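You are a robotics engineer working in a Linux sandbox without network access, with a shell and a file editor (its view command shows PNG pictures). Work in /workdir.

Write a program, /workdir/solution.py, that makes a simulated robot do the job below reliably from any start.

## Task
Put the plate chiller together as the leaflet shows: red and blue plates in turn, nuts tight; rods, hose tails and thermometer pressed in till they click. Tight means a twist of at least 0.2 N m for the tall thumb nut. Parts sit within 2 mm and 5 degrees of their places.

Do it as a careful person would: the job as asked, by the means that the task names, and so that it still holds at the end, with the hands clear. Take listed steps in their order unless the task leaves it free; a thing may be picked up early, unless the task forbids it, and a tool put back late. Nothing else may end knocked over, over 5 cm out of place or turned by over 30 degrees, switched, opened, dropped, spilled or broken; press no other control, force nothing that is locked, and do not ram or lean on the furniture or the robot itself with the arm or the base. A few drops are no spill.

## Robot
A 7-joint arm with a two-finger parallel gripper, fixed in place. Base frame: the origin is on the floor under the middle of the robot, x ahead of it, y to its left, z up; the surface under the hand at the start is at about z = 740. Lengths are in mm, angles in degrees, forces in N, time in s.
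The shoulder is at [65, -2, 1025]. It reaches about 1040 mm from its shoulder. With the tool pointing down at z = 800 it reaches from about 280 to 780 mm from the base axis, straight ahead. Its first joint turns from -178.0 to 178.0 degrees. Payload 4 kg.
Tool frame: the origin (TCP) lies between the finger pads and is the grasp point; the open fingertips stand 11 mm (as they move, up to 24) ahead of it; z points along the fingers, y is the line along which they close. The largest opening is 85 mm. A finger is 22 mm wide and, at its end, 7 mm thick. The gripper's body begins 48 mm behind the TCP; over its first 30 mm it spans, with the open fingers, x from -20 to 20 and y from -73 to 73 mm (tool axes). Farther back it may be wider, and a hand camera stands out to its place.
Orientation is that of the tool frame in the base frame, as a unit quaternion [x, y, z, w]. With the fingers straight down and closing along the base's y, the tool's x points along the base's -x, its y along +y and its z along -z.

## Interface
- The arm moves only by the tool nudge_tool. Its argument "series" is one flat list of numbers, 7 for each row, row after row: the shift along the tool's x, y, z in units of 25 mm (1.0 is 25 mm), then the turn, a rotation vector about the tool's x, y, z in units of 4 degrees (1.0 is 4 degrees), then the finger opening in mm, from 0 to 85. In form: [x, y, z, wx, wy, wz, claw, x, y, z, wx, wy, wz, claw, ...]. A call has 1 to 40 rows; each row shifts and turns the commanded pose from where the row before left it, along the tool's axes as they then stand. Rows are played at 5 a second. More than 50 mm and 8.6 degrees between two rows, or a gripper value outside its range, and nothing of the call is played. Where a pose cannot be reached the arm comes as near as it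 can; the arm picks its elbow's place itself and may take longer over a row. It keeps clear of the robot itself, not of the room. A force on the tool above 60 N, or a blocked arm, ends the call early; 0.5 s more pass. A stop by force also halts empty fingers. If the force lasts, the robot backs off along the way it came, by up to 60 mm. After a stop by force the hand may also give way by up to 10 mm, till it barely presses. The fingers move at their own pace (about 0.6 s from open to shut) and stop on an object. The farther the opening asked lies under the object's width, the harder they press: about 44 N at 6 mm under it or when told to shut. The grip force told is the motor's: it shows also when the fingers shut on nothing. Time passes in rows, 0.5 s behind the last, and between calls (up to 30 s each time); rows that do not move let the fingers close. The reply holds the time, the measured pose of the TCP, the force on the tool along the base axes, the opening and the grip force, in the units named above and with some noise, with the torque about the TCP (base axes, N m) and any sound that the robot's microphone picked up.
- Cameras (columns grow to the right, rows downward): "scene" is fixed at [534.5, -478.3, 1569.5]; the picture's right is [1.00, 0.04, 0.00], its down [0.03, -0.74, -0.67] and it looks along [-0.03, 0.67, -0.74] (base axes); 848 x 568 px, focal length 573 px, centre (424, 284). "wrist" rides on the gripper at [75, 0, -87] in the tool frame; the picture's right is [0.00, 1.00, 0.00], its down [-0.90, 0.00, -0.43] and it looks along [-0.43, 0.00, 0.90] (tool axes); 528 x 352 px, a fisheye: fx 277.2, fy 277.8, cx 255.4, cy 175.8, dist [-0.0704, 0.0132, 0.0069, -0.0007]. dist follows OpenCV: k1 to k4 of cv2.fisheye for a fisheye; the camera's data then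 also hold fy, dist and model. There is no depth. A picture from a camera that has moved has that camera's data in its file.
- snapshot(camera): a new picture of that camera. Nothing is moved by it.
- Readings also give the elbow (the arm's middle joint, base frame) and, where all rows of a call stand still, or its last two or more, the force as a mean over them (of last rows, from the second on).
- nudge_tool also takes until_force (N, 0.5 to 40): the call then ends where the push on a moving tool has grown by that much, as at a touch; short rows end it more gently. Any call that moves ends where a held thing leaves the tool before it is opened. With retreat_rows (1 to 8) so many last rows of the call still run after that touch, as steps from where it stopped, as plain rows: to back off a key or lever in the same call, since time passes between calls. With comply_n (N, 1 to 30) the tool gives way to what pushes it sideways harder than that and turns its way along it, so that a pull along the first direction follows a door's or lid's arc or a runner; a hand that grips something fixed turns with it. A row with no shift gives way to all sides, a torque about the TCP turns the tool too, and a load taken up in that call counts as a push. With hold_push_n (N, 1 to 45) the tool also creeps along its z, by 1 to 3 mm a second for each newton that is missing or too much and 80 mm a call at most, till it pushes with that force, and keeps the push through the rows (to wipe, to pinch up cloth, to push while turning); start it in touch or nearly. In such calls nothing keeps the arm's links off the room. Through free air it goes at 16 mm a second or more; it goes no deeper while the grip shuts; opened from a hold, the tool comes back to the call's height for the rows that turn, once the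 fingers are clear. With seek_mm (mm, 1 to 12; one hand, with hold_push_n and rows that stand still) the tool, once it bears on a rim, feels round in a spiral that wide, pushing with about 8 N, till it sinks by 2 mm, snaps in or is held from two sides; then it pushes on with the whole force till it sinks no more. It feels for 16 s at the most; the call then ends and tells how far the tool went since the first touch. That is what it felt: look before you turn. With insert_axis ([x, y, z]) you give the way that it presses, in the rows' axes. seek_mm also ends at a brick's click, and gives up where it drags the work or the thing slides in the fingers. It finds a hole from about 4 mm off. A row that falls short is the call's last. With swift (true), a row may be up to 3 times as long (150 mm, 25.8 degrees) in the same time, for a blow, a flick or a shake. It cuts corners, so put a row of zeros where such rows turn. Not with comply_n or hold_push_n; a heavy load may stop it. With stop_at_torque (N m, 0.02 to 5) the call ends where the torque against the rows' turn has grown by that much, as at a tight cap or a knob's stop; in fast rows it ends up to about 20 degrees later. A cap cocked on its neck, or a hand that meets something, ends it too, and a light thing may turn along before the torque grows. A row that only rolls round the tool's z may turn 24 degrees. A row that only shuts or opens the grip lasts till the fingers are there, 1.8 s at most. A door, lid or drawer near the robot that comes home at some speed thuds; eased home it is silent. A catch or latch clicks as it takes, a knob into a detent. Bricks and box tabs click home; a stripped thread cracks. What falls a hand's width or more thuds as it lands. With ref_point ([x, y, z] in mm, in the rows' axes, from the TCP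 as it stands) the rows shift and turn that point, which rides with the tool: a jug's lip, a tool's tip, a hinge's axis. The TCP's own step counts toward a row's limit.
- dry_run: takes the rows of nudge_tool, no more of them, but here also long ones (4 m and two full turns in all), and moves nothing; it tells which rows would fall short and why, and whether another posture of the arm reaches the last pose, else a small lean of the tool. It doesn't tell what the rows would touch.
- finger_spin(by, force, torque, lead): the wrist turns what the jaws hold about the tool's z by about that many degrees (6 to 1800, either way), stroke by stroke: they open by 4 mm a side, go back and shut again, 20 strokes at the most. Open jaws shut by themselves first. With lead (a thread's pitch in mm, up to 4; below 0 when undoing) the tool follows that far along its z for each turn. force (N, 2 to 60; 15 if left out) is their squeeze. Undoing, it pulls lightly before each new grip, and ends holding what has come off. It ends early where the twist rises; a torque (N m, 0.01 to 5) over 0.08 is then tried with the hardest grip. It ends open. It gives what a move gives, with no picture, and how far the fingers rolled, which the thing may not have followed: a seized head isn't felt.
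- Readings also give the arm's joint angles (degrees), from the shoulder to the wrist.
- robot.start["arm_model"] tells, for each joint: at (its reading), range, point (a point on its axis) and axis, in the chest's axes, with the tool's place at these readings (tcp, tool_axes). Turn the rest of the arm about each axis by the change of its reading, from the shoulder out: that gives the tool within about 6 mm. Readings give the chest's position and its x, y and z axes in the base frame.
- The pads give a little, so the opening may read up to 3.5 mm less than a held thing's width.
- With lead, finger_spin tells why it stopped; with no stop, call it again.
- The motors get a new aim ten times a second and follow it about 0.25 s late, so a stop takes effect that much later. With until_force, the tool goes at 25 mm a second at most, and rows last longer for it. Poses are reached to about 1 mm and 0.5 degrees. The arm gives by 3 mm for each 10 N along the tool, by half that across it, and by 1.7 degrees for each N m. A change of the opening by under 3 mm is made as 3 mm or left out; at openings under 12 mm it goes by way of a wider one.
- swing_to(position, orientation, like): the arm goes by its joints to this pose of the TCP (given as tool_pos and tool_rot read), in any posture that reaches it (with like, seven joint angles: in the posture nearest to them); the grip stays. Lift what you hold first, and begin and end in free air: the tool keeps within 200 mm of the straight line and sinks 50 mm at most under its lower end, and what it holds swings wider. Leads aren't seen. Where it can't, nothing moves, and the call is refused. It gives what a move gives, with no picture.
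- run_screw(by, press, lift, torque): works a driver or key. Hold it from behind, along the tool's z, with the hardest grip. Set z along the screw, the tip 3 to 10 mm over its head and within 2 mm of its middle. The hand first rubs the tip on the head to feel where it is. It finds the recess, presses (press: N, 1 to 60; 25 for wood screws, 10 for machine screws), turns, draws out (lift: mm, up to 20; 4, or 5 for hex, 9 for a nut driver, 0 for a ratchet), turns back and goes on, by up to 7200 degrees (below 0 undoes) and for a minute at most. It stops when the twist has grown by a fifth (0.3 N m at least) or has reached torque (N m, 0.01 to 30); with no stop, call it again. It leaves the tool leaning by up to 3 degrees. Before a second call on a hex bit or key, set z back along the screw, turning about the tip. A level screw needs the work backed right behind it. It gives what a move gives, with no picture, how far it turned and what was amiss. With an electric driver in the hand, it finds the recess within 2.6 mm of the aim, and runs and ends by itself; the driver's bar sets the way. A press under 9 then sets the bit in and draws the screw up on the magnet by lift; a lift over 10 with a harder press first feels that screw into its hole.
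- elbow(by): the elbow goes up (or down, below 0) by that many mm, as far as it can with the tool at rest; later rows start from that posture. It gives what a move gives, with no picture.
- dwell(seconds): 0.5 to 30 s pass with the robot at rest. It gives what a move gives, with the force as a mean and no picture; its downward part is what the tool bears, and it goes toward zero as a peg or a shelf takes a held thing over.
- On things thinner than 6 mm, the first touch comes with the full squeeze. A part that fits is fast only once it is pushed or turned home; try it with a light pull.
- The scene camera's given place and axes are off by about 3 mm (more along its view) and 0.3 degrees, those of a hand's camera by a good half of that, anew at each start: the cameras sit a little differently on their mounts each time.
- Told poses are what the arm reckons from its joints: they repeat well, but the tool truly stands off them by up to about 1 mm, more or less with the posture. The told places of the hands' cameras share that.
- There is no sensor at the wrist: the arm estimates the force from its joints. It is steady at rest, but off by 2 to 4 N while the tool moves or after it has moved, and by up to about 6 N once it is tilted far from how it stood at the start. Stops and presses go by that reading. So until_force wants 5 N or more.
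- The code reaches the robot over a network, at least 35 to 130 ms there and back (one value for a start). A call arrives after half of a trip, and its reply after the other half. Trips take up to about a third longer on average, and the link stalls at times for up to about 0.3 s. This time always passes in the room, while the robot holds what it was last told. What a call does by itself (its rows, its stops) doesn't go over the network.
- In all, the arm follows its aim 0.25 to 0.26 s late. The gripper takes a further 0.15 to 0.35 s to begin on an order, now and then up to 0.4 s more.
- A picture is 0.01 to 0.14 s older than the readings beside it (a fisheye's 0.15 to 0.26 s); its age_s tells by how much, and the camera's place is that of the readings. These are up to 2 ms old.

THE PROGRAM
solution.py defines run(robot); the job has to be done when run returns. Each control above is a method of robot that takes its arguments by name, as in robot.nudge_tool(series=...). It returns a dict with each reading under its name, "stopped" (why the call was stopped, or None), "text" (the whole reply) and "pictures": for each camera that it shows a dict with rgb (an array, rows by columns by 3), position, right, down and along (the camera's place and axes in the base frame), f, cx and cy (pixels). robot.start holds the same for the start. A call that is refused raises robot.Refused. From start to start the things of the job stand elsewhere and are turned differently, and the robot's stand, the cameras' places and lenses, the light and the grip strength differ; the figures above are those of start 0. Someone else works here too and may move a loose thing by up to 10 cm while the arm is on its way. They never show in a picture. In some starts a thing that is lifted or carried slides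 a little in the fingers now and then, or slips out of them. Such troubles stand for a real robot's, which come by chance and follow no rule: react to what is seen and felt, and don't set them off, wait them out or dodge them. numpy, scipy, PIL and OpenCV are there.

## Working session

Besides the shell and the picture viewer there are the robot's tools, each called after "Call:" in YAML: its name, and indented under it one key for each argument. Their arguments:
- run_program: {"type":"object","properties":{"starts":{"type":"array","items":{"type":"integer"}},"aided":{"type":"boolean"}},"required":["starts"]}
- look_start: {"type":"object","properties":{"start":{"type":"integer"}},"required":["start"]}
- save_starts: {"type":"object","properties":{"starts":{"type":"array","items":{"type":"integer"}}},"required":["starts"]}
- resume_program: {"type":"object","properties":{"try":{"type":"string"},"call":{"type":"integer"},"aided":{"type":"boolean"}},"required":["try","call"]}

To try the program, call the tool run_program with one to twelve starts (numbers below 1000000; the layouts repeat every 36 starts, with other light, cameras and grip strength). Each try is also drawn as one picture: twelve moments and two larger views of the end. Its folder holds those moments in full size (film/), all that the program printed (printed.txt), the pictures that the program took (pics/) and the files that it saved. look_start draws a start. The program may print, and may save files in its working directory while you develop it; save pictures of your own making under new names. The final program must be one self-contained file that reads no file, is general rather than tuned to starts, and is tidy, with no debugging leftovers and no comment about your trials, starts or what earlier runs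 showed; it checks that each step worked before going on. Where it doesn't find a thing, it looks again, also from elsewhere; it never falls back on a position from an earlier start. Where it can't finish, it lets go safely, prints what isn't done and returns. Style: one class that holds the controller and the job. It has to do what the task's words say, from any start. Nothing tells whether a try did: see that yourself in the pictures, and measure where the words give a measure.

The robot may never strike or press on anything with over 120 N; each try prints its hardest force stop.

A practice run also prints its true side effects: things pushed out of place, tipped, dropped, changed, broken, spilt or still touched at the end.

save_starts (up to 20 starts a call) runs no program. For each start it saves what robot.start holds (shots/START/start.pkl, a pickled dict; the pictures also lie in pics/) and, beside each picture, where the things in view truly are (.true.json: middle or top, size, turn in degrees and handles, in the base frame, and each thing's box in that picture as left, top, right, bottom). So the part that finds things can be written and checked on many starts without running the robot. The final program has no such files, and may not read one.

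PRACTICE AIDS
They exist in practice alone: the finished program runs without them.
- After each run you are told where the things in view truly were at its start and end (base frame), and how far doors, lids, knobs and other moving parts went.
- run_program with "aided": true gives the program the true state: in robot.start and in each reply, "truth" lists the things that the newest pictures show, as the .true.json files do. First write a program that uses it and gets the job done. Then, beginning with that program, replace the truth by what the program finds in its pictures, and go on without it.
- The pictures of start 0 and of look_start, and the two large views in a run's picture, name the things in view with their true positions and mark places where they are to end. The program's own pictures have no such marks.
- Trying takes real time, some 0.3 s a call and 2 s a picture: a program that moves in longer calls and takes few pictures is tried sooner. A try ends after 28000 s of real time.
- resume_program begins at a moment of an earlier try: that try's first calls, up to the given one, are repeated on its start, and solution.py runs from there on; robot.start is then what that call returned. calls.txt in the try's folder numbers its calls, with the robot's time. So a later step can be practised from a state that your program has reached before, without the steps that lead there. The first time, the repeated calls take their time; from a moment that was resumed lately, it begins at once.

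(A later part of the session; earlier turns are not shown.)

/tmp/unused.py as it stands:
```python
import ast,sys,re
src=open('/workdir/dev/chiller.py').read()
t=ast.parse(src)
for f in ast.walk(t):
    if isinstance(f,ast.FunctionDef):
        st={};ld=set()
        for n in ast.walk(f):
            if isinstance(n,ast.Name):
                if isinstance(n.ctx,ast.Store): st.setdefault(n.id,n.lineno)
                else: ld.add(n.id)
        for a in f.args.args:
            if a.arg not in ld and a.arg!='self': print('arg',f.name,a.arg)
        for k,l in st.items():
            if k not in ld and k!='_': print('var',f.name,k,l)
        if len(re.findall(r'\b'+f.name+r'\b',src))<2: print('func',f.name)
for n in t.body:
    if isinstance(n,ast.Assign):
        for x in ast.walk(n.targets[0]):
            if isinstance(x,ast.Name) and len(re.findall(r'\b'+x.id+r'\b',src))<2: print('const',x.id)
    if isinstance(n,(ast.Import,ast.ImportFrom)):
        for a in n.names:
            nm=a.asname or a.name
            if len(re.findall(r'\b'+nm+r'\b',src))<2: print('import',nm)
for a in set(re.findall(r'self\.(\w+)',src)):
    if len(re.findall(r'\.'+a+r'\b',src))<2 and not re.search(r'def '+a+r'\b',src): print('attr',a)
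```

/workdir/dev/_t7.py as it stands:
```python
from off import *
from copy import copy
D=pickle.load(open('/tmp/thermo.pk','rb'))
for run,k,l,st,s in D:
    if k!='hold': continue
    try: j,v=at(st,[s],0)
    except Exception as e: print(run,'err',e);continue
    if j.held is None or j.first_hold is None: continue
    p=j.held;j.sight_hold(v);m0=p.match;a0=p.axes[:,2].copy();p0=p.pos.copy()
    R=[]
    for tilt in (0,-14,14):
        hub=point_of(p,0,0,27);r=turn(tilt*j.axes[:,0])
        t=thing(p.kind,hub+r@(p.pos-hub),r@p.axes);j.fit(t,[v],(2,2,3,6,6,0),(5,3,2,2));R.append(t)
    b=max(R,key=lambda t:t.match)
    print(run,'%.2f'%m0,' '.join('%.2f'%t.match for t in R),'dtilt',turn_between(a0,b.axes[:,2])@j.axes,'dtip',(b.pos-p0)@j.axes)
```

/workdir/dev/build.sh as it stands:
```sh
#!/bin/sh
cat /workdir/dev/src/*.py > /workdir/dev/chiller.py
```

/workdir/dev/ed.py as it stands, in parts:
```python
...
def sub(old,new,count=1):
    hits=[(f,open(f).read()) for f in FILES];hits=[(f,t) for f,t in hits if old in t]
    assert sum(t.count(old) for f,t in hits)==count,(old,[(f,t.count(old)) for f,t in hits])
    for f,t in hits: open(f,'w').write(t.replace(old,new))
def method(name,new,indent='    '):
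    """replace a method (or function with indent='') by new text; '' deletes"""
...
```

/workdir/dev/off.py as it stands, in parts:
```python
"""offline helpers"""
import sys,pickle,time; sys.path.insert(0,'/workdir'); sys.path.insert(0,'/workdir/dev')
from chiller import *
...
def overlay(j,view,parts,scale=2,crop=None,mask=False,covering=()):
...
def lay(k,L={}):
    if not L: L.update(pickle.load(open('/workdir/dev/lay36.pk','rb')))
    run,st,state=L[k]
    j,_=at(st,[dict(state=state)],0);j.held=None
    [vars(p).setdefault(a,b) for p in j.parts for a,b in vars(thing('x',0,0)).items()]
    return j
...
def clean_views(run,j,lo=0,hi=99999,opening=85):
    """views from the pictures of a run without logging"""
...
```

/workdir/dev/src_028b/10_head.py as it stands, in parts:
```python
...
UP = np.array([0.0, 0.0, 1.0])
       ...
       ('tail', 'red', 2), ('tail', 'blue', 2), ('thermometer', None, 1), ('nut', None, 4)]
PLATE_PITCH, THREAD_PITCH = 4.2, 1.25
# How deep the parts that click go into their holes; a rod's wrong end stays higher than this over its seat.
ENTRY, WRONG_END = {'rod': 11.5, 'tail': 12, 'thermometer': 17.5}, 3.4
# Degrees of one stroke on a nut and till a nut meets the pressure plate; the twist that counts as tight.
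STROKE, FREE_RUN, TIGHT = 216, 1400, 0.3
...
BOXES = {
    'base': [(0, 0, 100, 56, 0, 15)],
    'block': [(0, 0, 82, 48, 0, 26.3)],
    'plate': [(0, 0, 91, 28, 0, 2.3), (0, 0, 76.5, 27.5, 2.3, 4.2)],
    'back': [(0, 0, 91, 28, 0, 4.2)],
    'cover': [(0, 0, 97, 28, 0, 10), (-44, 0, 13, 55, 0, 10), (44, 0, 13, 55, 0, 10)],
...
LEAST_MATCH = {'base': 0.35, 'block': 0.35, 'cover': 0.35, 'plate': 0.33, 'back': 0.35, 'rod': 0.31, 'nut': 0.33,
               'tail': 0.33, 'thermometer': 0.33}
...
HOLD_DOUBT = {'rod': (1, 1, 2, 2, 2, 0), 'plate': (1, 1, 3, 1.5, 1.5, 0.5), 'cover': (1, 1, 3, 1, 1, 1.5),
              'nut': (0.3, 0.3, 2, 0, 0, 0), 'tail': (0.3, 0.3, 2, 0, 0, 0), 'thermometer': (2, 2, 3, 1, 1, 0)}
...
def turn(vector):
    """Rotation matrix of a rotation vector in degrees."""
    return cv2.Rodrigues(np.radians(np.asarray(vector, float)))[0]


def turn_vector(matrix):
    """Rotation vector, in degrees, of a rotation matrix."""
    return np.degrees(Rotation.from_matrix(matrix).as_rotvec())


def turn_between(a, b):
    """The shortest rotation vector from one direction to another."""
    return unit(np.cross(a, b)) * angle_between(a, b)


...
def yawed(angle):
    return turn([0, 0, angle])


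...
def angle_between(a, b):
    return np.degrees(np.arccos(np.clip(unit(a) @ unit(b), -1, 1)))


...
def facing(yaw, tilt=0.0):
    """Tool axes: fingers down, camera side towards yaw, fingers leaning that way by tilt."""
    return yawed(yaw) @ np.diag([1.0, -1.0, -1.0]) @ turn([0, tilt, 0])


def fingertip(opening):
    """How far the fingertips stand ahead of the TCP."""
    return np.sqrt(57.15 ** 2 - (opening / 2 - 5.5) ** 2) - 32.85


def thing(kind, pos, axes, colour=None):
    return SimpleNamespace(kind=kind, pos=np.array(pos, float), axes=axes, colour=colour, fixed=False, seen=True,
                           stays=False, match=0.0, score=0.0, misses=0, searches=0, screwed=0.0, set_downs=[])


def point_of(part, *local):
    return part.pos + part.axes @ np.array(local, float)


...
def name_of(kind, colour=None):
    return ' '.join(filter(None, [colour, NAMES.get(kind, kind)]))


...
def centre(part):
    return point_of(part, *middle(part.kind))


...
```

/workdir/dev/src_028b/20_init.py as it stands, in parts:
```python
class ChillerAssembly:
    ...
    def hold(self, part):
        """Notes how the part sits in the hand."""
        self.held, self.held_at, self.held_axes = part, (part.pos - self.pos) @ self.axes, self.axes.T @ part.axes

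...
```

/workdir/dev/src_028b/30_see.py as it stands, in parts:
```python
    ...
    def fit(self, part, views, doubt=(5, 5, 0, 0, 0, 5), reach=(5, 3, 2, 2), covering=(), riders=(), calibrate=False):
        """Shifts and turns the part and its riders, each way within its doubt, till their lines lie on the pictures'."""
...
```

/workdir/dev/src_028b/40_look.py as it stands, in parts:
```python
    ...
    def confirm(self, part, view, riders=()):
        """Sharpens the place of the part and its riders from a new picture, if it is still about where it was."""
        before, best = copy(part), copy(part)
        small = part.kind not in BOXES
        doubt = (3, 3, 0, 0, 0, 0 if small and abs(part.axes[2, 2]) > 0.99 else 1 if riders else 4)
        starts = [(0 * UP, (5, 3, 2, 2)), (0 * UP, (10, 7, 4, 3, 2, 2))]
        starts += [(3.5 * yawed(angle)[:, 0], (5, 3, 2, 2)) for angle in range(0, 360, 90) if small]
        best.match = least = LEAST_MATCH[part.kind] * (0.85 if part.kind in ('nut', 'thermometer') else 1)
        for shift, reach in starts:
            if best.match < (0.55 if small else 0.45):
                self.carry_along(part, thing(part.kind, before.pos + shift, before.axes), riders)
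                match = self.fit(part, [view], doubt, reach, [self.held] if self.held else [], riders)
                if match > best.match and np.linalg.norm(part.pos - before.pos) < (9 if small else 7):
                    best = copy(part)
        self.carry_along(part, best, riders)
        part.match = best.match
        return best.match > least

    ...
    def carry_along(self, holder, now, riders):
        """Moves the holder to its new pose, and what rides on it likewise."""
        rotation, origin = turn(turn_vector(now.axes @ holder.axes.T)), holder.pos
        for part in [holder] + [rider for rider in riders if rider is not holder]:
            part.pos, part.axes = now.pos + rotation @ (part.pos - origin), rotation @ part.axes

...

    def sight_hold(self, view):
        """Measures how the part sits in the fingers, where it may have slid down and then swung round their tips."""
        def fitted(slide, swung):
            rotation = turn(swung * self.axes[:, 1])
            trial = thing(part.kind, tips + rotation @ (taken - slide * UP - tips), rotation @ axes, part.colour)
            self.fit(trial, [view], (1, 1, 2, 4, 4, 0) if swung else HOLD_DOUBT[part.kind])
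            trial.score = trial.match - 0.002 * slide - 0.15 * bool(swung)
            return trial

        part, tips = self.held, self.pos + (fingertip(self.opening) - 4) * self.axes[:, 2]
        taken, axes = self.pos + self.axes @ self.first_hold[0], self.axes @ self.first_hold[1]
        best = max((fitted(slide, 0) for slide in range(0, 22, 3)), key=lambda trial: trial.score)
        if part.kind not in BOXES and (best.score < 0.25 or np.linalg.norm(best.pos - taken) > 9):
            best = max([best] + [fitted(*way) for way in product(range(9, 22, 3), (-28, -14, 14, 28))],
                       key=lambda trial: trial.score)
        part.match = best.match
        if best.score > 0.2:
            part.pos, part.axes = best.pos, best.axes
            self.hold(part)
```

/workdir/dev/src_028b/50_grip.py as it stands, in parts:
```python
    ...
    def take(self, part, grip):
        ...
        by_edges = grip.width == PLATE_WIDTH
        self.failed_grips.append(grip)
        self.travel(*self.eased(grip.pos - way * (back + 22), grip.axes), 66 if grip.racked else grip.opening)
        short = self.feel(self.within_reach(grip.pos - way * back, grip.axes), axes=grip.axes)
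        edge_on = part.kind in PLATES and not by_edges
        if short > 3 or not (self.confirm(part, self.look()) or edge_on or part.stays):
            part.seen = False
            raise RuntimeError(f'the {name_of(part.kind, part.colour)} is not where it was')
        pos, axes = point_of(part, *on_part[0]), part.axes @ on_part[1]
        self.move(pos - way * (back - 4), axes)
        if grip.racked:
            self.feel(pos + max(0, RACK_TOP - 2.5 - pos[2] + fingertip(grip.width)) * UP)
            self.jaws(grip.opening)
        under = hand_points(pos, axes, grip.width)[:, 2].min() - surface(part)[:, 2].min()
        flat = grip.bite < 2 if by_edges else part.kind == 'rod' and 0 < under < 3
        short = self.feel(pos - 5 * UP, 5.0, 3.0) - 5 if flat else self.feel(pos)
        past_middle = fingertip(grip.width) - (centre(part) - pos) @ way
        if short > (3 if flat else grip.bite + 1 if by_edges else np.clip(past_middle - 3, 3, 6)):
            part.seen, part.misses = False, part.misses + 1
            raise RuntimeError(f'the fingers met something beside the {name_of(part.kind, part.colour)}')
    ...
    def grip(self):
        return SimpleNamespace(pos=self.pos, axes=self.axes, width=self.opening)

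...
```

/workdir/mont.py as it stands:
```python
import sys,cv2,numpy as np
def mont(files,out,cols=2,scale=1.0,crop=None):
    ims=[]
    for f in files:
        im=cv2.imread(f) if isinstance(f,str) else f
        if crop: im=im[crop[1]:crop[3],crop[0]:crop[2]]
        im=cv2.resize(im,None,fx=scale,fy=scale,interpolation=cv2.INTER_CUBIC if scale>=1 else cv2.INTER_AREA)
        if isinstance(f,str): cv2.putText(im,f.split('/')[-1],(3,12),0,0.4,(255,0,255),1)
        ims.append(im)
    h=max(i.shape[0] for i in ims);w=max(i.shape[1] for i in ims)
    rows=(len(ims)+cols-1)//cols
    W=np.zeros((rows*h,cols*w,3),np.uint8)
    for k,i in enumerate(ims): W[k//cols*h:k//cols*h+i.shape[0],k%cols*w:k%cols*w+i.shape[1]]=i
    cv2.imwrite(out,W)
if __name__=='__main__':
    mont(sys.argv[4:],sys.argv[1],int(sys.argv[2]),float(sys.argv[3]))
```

```bash
cd /workdir; cat dev/ed.py; cat > /tmp/e.py <<'E'
import sys; sys.path.insert(0,'/workdir/dev')
from ed import *
sub('''        starts = [(0 * UP, (5, 3, 2, 2)), (0 * UP, (10, 7, 4, 3, 2, 2))]
        starts += [(3.5 * yawed(angle)[:, 0], (5, 3, 2, 2)) for angle in range(0, 360, 90) if small]
        best.match = least = LEAST_MATCH[part.kind] * (0.85 if part.kind in ('nut', 'thermometer') else 1)
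        for shift, reach in starts:
            if best.match < (0.55 if small else 0.45):
                self.carry_along(part, thing(part.kind, before.pos + shift, before.axes), riders)
                match = self.fit(part, [view], doubt, reach, [self.held] if self.held else [], riders)
                if match > best.match and np.linalg.norm(part.pos - before.pos) < (9 if small else 7):
''','''        starts = [(part.pos, part.axes, (5, 3, 2, 2)), (part.pos, part.axes, (10, 7, 4, 3, 2, 2))]
        starts += [(part.pos + 3.5 * yawed(angle)[:, 0], part.axes, (5, 3, 2, 2)) for angle in range(0, 360, 90) if small]
        if part.kind == 'thermometer' and doubt[5]:
            turned = [yawed(angle) @ part.axes for angle in (-9, 9, -18, 18, -27, 27, -36, 36)]
            starts += [(point_of(part, 0, 0, DIAL) - DIAL * axes[:, 2], axes, (5, 3, 2, 2)) for axes in turned]
        best.match = least = LEAST_MATCH[part.kind] * (0.85 if part.kind in ('nut', 'thermometer') else 1)
        for pos, axes, reach in starts:
            if best.match < (0.55 if small else 0.45):
                self.carry_along(part, thing(part.kind, pos, axes), riders)
                match = self.fit(part, [view], doubt, reach, [self.held] if self.held else [], riders)
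                if match > best.match and np.linalg.norm(centre(part) - centre(before)) < (9 if small else 7):
''')
sub('''PLATE_PITCH, THREAD_PITCH = 4.2, 1.25
''','''PLATE_PITCH, THREAD_PITCH = 4.2, 1.25
# How far the thermometer's dial is from the tip of its stem.
DIAL = 27.0
''')
method('sight_hold','''    def sight_hold(self, view):
        """Measures how the part sits in the fingers: it may have slid down and swung round their tips, or be cocked."""
        def fitted(slide, swung=0, cocked=0):
            rotation, hub = turn(self.axes @ [cocked, swung, 0]), tips if swung else taken + DIAL * axes[:, 2]
            trial = thing(part.kind, hub + rotation @ (taken - slide * UP - hub), rotation @ axes, part.colour)
            self.fit(trial, [view], (1, 1, 2, 4, 4, 0) if swung or cocked else HOLD_DOUBT[part.kind])
            trial.score = trial.match - 0.002 * slide - 0.15 * bool(swung) - 0.1 * bool(cocked)
            return trial

        part, tips = self.held, self.pos + (fingertip(self.opening) - 4) * self.axes[:, 2]
        taken, axes = self.pos + self.axes @ self.first_hold[0], self.axes @ self.first_hold[1]
        best = max(map(fitted, range(0, 22, 3)), key=lambda trial: trial.score)
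        ways = []
        if part.kind not in BOXES and (best.score < 0.25 or np.linalg.norm(best.pos - taken) > 9):
            ways += product(range(9, 22, 3), (-28, -14, 14, 28))
        if part.kind == 'thermometer' and best.score < 0.55:
            ways += product((0, 4), (0,), range(-21, 22, 6))
        best = max([best] + [fitted(*way) for way in ways], key=lambda trial: trial.score)
        part.match = best.match
        if best.score > 0.2:
            part.pos, part.axes = best.pos, best.axes
            self.hold(part)
''')
sub('''        pos, axes = point_of(part, *on_part[0]), part.axes @ on_part[1]
''','''        pos, axes = point_of(part, *on_part[0]), part.axes @ on_part[1]
        if np.linalg.norm(turn_vector(grip.axes.T @ axes)) > 12:
            raise RuntimeError(f'the {name_of(part.kind, part.colour)} lies turned and needs another grip')
''')
E
python3 /tmp/e.py; sh dev/build.sh; cd dev; cat > _t9.py <<'E'
from off import *
from copy import copy
j=lay(5);j.mount=np.zeros(6)
for run,n,slants in (('026_start149',1146,(0,)),('026_start149',1279,(0,-8,8,-16,16)),('026_start148',1199,(0,-8,8,-16,16)),('026_start148',1207,(0,-8,8,-16,16))):
  v=clean_views(run,j,n,n,44)[0]
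  tool=Rotation.from_matrix(v.lens@np.array([[0,1,0],[-.9026,0,-.4305],[-.4305,0,.9026]])).as_matrix()
  j.pos,j.axes,j.opening=v.eye-tool@[75,0,-87],tool,44
  j.parts=[]
  for sl in slants:
    pa=tool@facing(0,sl).T
    p=thing('thermometer',j.pos+tool[:,2]*(fingertip(44)-8)-pa[:,2]*18,pa)
    j.hold(p);j.first_hold=j.held_at,j.held_axes;a0=p.axes[:,2].copy();p0=p.pos.copy()
    j.sight_hold(v);print(run,n,sl,'%.2f'%p.match,turn_between(a0,p.axes[:,2])@tool,(p.pos-p0)@tool,'tilt %.0f'%angle_between(p.axes[:,2],UP))
    if n==1146: cv2.imwrite('/workdir/v/a.png',overlay(j,v,[p],4,(centre(p),(700,700))))
E
python3 _t9.py; python3 _t7.py | awk '{print $1,$2,$3}' | tr '\n' ';'
```

```text
"""small editing helpers for the source pieces"""
import glob,re
FILES=sorted(glob.glob('/workdir/dev/src/*.py'))
def sub(old,new,count=1):
    hits=[(f,open(f).read()) for f in FILES];hits=[(f,t) for f,t in hits if old in t]
    assert sum(t.count(old) for f,t in hits)==count,(old,[(f,t.count(old)) for f,t in hits])
    for f,t in hits: open(f,'w').write(t.replace(old,new))
def method(name,new,indent='    '):
    """replace a method (or function with indent='') by new text; '' deletes"""
    for f in FILES:
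        t=open(f).read();m=re.search(r'^%sdef %s\(.*?(?=^\n*(%s\S|\S)|\Z)'%(indent,name,indent),t,re.S|re.M)
        if m:
            s=m.start();rest=t[s:].split('\n');n=1
            while n<len(rest) and (rest[n]=='' or rest[n].startswith(indent+' ')): n+=1
            while rest[n-1]=='': n-=1
            tail=rest[n:]
            if not new.strip():
                while tail and tail[0]=='' and len(tail)>1: tail=tail[1:]
            open(f,'w').write(t[:s]+(new.strip('\n')+'\n' if new.strip() else '')+'\n'.join(tail));return
    raise KeyError(name)
026_start149 1146 0 0.25 [-0.1 -0.   0. ] [-0.1 -1.5 14.4] tilt 0
026_start149 1279 0 0.61 [-0.  -0.2 -0. ] [1.1 0.4 7. ] tilt 0
026_start149 1279 -8 0.29 [-0.  -0.2  0. ] [0.7 0.3 6.5] tilt 8
026_start149 1279 8 0.39 [-0.   0.2 -0. ] [-0.9  0.5  9.5] tilt 8
026_start149 1279 -16 0.34 [ 0.   0.2 -0. ] [-0.  -1.6  4.4] tilt 16
026_start149 1279 16 0.60 [ 0.1 15.1  0. ] [5.5 0.3 8.2] tilt 1
026_start148 1199 0 0.31 [-0.  0.  0.] [-2.2 -1.1 12.8] tilt 8
026_start148 1199 -8 0.37 [ 0. -0. -0.] [-0.9 -1.4 10.4] tilt 16
026_start148 1199 8 0.43 [-0.   0.1 -0. ] [-1.  -1.3 12. ] tilt 0
026_start148 1199 -16 0.32 [-0.  -0.1  0. ] [-2.  -1.1 11.4] tilt 24
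026_start148 1199 16 0.46 [0.  0.1 0. ] [-1.8 -0.1 13.2] tilt 8
026_start148 1207 0 0.33 [-0.  0.  0.] [-2.1 -1.3 12.6] tilt 8
026_start148 1207 -8 0.37 [ 0.  -0.1 -0. ] [-0.8 -1.4 10.3] tilt 16
026_start148 1207 8 0.41 [-0.  -0.1 -0. ] [-1.5 -1.2 12.5] tilt 0
026_start148 1207 -16 0.33 [ 0.  -0.1 -0. ] [-2.  -1.1 11.6] tilt 24
026_start148 1207 16 0.46 [-0.   0.1 -0. ] [-1.7 -0.1 13.2] tilt 8
019_start100 0.63 0.65;019_start101 0.65 0.68;019_start103 0.69 0.69;019_start104 0.43 0.46;019_start105 0.72 0.74;019_start106 0.48 0.57;019_start107 0.76 0.76;019_start110 0.69 0.70;019_start111 0.71 0.72;022_start124 0.56 0.56;022_start125 0.59 0.62;022_start126 0.63 0.63;022_start127 0.61 0.62;022_start128 0.71 0.72;022_start128 0.67 0.68;022_start128 0.70 0.70;022_start129 0.71 0.71;022_start130 0.74 0.74;022_start131 0.60 0.61;022_start132 0.48 0.49;022_start133 0.56 0.58;022_start135 0.66 0.68;023_start32 0.47 0.58;023_start6 0.79 0.79;024_start0 0.72 0.72;024_start12 0.76 0.81;024_start26 0.80 0.80;024_start29 0.58 0.60;024_start3 0.69 0.70;024_start9 0.54 0.56;025_start18 0.79 0.79;025_start21 0.65 0.65;025_start26 0.78 0.78;025_start5 0.75 0.76;025_start9 0.54 0.55;
```

```bash
cd /workdir; cat > /tmp/e.py <<'E'
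import sys; sys.path.insert(0,'/workdir/dev')
from ed import *
sub("product((0, 4), (0,), range(-21, 22, 6))","product(range(0, 22, 3), (0,), range(-21, 22, 6))")
E
python3 /tmp/e.py; sh dev/build.sh; cd dev; cat >> _t9.py <<'E'
  R=[]
  for sl,ck,sd in product(range(-20,21,5),range(-21,22,7),range(0,20,3)):
    pa=tool@turn([ck,0,0])@facing(0,sl).T
    p=thing('thermometer',j.pos+tool[:,2]*(fingertip(44)-17+sd)-pa[:,2]*27,pa)
    j.fit(p,[v],(2,2,2,4,4,0));R.append(p)
  p=max(R,key=lambda p:p.match);print('   free %.2f'%p.match,'axis in tool',np.degrees(p.axes[:,2]@tool)[:2],'dial',(point_of(p,0,0,27)-j.pos)@tool,'tilt %.0f'%angle_between(p.axes[:,2],UP), 'tool tilt %.0f'%angle_between(tool[:,2],-UP))
E
python3 _t9.py
```

```text
026_start149 1146 0 0.25 [-0.1 -0.   0. ] [-0.1 -1.5 14.4] tilt 0
   free 0.35 axis in tool [ -1.8 -14.1] dial [-0.6  0.  23. ] tilt 15 tool tilt 0
026_start149 1279 0 0.61 [-0.  -0.2 -0. ] [1.1 0.4 7. ] tilt 0
026_start149 1279 -8 0.29 [-0.  -0.2  0. ] [0.7 0.3 6.5] tilt 8
026_start149 1279 8 0.52 [-1.4  4.4 -0.2] [0.9 1.1 8.9] tilt 4
026_start149 1279 -16 0.34 [ 0.   0.2 -0. ] [-0.  -1.6  4.4] tilt 16
026_start149 1279 16 0.60 [ 0.1 15.1  0. ] [5.5 0.3 8.2] tilt 1
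   free 0.60 axis in tool [ 1.8 -0.1] dial [ 0.7  0.4 12.6] tilt 2 tool tilt 0
026_start148 1199 0 0.31 [-0.  0.  0.] [-2.2 -1.1 12.8] tilt 8
026_start148 1199 -8 0.37 [ 0. -0. -0.] [-0.9 -1.4 10.4] tilt 16
026_start148 1199 8 0.43 [-0.   0.1 -0. ] [-1.  -1.3 12. ] tilt 0
026_start148 1199 -16 0.32 [-0.  -0.1  0. ] [-2.  -1.1 11.4] tilt 24
026_start148 1199 16 0.46 [0.  0.1 0. ] [-1.8 -0.1 13.2] tilt 8
   free 0.47 axis in tool [14.6  6.3] dial [ 0.9 -0.2 17.6] tilt 9 tool tilt 8
026_start148 1207 0 0.33 [-0.  0.  0.] [-2.1 -1.3 12.6] tilt 8
026_start148 1207 -8 0.37 [ 0.  -0.1 -0. ] [-0.8 -1.4 10.3] tilt 16
026_start148 1207 8 0.41 [-0.  -0.1 -0. ] [-1.5 -1.2 12.5] tilt 0
026_start148 1207 -16 0.33 [ 0.  -0.1 -0. ] [-2.  -1.1 11.6] tilt 24
026_start148 1207 16 0.46 [-0.   0.1 -0. ] [-1.7 -0.1 13.2] tilt 8
   free 0.47 axis in tool [14.3  6.4] dial [ 0.7 -0.2 17.8] tilt 9 tool tilt 8
```

```bash
cd /workdir; cat > /tmp/e.py <<'E'
import sys; sys.path.insert(0,'/workdir/dev')
from ed import *
sub("- 0.1 * bool(cocked)","- 0.05 * bool(cocked)")
E
python3 /tmp/e.py; sh dev/build.sh; cd dev; python3 _t7.py | awk '{print $1,$2,$3}' | tr '\n' ';'; echo; sed -i '/^  R=\[\]/,$d' _t9.py; python3 _t9.py; cd ..; awk 'length>130' dev/chiller.py; python3 /tmp/unused.py; python3 -m pyflakes dev/chiller.py 2>&1 | head
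```

```text
019_start100 0.63 0.65;019_start101 0.65 0.68;019_start103 0.69 0.69;019_start104 0.51 0.53;019_start105 0.72 0.74;019_start106 0.48 0.57;019_start107 0.76 0.76;019_start110 0.69 0.70;019_start111 0.71 0.72;022_start124 0.56 0.56;022_start125 0.59 0.62;022_start126 0.63 0.63;022_start127 0.61 0.62;022_start128 0.71 0.72;022_start128 0.67 0.68;022_start128 0.70 0.70;022_start129 0.71 0.71;022_start130 0.74 0.74;022_start131 0.60 0.61;022_start132 0.48 0.49;022_start133 0.56 0.58;022_start135 0.66 0.68;023_start32 0.56 0.57;023_start6 0.79 0.79;024_start0 0.72 0.72;024_start12 0.76 0.81;024_start26 0.80 0.80;024_start29 0.58 0.60;024_start3 0.69 0.70;024_start9 0.54 0.56;025_start18 0.79 0.79;025_start21 0.65 0.65;025_start26 0.78 0.78;025_start5 0.75 0.76;025_start9 0.54 0.55;
026_start149 1146 0 0.25 [-0.1 -0.   0. ] [-0.1 -1.5 14.4] tilt 0
026_start149 1279 0 0.61 [-0.  -0.2 -0. ] [1.1 0.4 7. ] tilt 0
026_start149 1279 -8 0.39 [-2.1 -3.6  0.3] [-0.5  1.1  7.2] tilt 5
026_start149 1279 8 0.52 [-1.4  4.4 -0.2] [0.9 1.1 8.9] tilt 4
026_start149 1279 -16 0.34 [ 0.   0.2 -0. ] [-0.  -1.6  4.4] tilt 16
026_start149 1279 16 0.60 [ 0.1 15.1  0. ] [5.5 0.3 8.2] tilt 1
026_start148 1199 0 0.39 [3.4 2.6 0. ] [-1.4 -2.6 11.8] tilt 11
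026_start148 1199 -8 0.42 [ 2.6 -1.3 -0.4] [-1.3 -2.4 10.3] tilt 15
026_start148 1199 8 0.43 [-0.   0.1 -0. ] [-1.  -1.3 12. ] tilt 0
026_start148 1199 -16 0.32 [-0.  -0.1  0. ] [-2.  -1.1 11.4] tilt 24
026_start148 1199 16 0.46 [0.  0.1 0. ] [-1.8 -0.1 13.2] tilt 8
026_start148 1207 0 0.40 [3.1 2.4 0. ] [-1.4 -2.5 11.8] tilt 11
026_start148 1207 -8 0.43 [ 2.5 -1.2 -0.4] [-1.3 -2.4 10.3] tilt 15
026_start148 1207 8 0.41 [-0.  -0.1 -0. ] [-1.5 -1.2 12.5] tilt 0
026_start148 1207 -16 0.33 [ 0.  -0.1 -0. ] [-2.  -1.1 11.6] tilt 24
026_start148 1207 16 0.46 [-0.   0.1 -0. ] [-1.7 -0.1 13.2] tilt 8
func __init__
python3.13: No module named pyflakes
```

```bash
cd /workdir; cat > /tmp/e.py <<'E'
import sys; sys.path.insert(0,'/workdir/dev')
from ed import *
sub('''            rotation, hub = turn(self.axes @ [cocked, swung, 0]), tips if swung else taken + DIAL * axes[:, 2]
            trial = thing(part.kind, hub + rotation @ (taken - slide * UP - hub), rotation @ axes, part.colour)
''','''            slid, rotation = taken - slide * UP, turn(self.axes @ [cocked, swung, 0])
            hub = slid + DIAL * axes[:, 2] if cocked else tips
            trial = thing(part.kind, hub + rotation @ (slid - hub), rotation @ axes, part.colour)
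''')
E
python3 /tmp/e.py; sh dev/build.sh; cd dev; python3 _t7.py | awk '{print $1,$2,$3}' | tr '\n' ';'; echo; python3 _t9.py
```

```text
019_start100 0.63 0.65;019_start101 0.65 0.68;019_start103 0.69 0.69;019_start104 0.51 0.53;019_start105 0.72 0.74;019_start106 0.48 0.57;019_start107 0.76 0.76;019_start110 0.69 0.70;019_start111 0.71 0.72;022_start124 0.56 0.56;022_start125 0.59 0.62;022_start126 0.63 0.63;022_start127 0.61 0.62;022_start128 0.71 0.72;022_start128 0.67 0.68;022_start128 0.70 0.70;022_start129 0.71 0.71;022_start130 0.74 0.74;022_start131 0.60 0.61;022_start132 0.48 0.49;022_start133 0.56 0.58;022_start135 0.66 0.68;023_start32 0.56 0.57;023_start6 0.79 0.79;024_start0 0.72 0.72;024_start12 0.76 0.81;024_start26 0.80 0.80;024_start29 0.58 0.60;024_start3 0.69 0.70;024_start9 0.54 0.56;025_start18 0.79 0.79;025_start21 0.65 0.65;025_start26 0.78 0.78;025_start5 0.75 0.76;025_start9 0.54 0.55;
026_start149 1146 0 0.35 [-14.8   1.9   0. ] [ 0.4  6.9 17. ] tilt 15
026_start149 1279 0 0.61 [-0.  -0.2 -0. ] [1.1 0.4 7. ] tilt 0
026_start149 1279 -8 0.39 [-7.7 -3.6  1.1] [-0.7  3.9  8.8] tilt 9
026_start149 1279 8 0.53 [-1.3  5.  -0.2] [1.5 1.  8.2] tilt 3
026_start149 1279 -16 0.34 [ 0.   0.2 -0. ] [-0.  -1.6  4.4] tilt 16
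026_start149 1279 16 0.60 [ 0.1 15.1  0. ] [5.5 0.3 8.2] tilt 1
026_start148 1199 0 0.31 [-0.  0.  0.] [-2.2 -1.1 12.8] tilt 8
026_start148 1199 -8 0.37 [ 0. -0. -0.] [-0.9 -1.4 10.4] tilt 16
026_start148 1199 8 0.43 [-0.   0.1 -0. ] [-1.  -1.3 12. ] tilt 0
026_start148 1199 -16 0.32 [-0.  -0.1  0. ] [-2.  -1.1 11.4] tilt 24
026_start148 1199 16 0.46 [0.  0.1 0. ] [-1.8 -0.1 13.2] tilt 8
026_start148 1207 0 0.33 [-0.  0.  0.] [-2.1 -1.3 12.6] tilt 8
026_start148 1207 -8 0.37 [ 0.  -0.1 -0. ] [-0.8 -1.4 10.3] tilt 16
026_start148 1207 8 0.41 [-0.  -0.1 -0. ] [-1.5 -1.2 12.5] tilt 0
026_start148 1207 -16 0.33 [ 0.  -0.1 -0. ] [-2.  -1.1 11.6] tilt 24
026_start148 1207 16 0.46 [-0.   0.1 -0. ] [-1.7 -0.1 13.2] tilt 8
```

View /workdir/v/a.png

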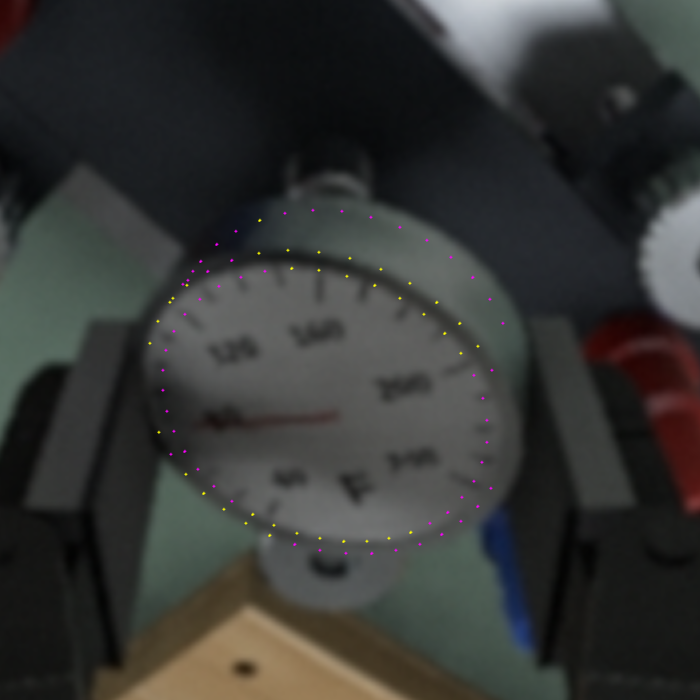

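```bash
cd /workdir; sh dev/build.sh; cp dev/chiller.py solution.py; cp -r dev/src dev/src_029; python3 -c "import solution"; awk 'length>130' solution.py; grep -n "open(\|pickle\|truth" solution.py
```

```text
(no output)
```

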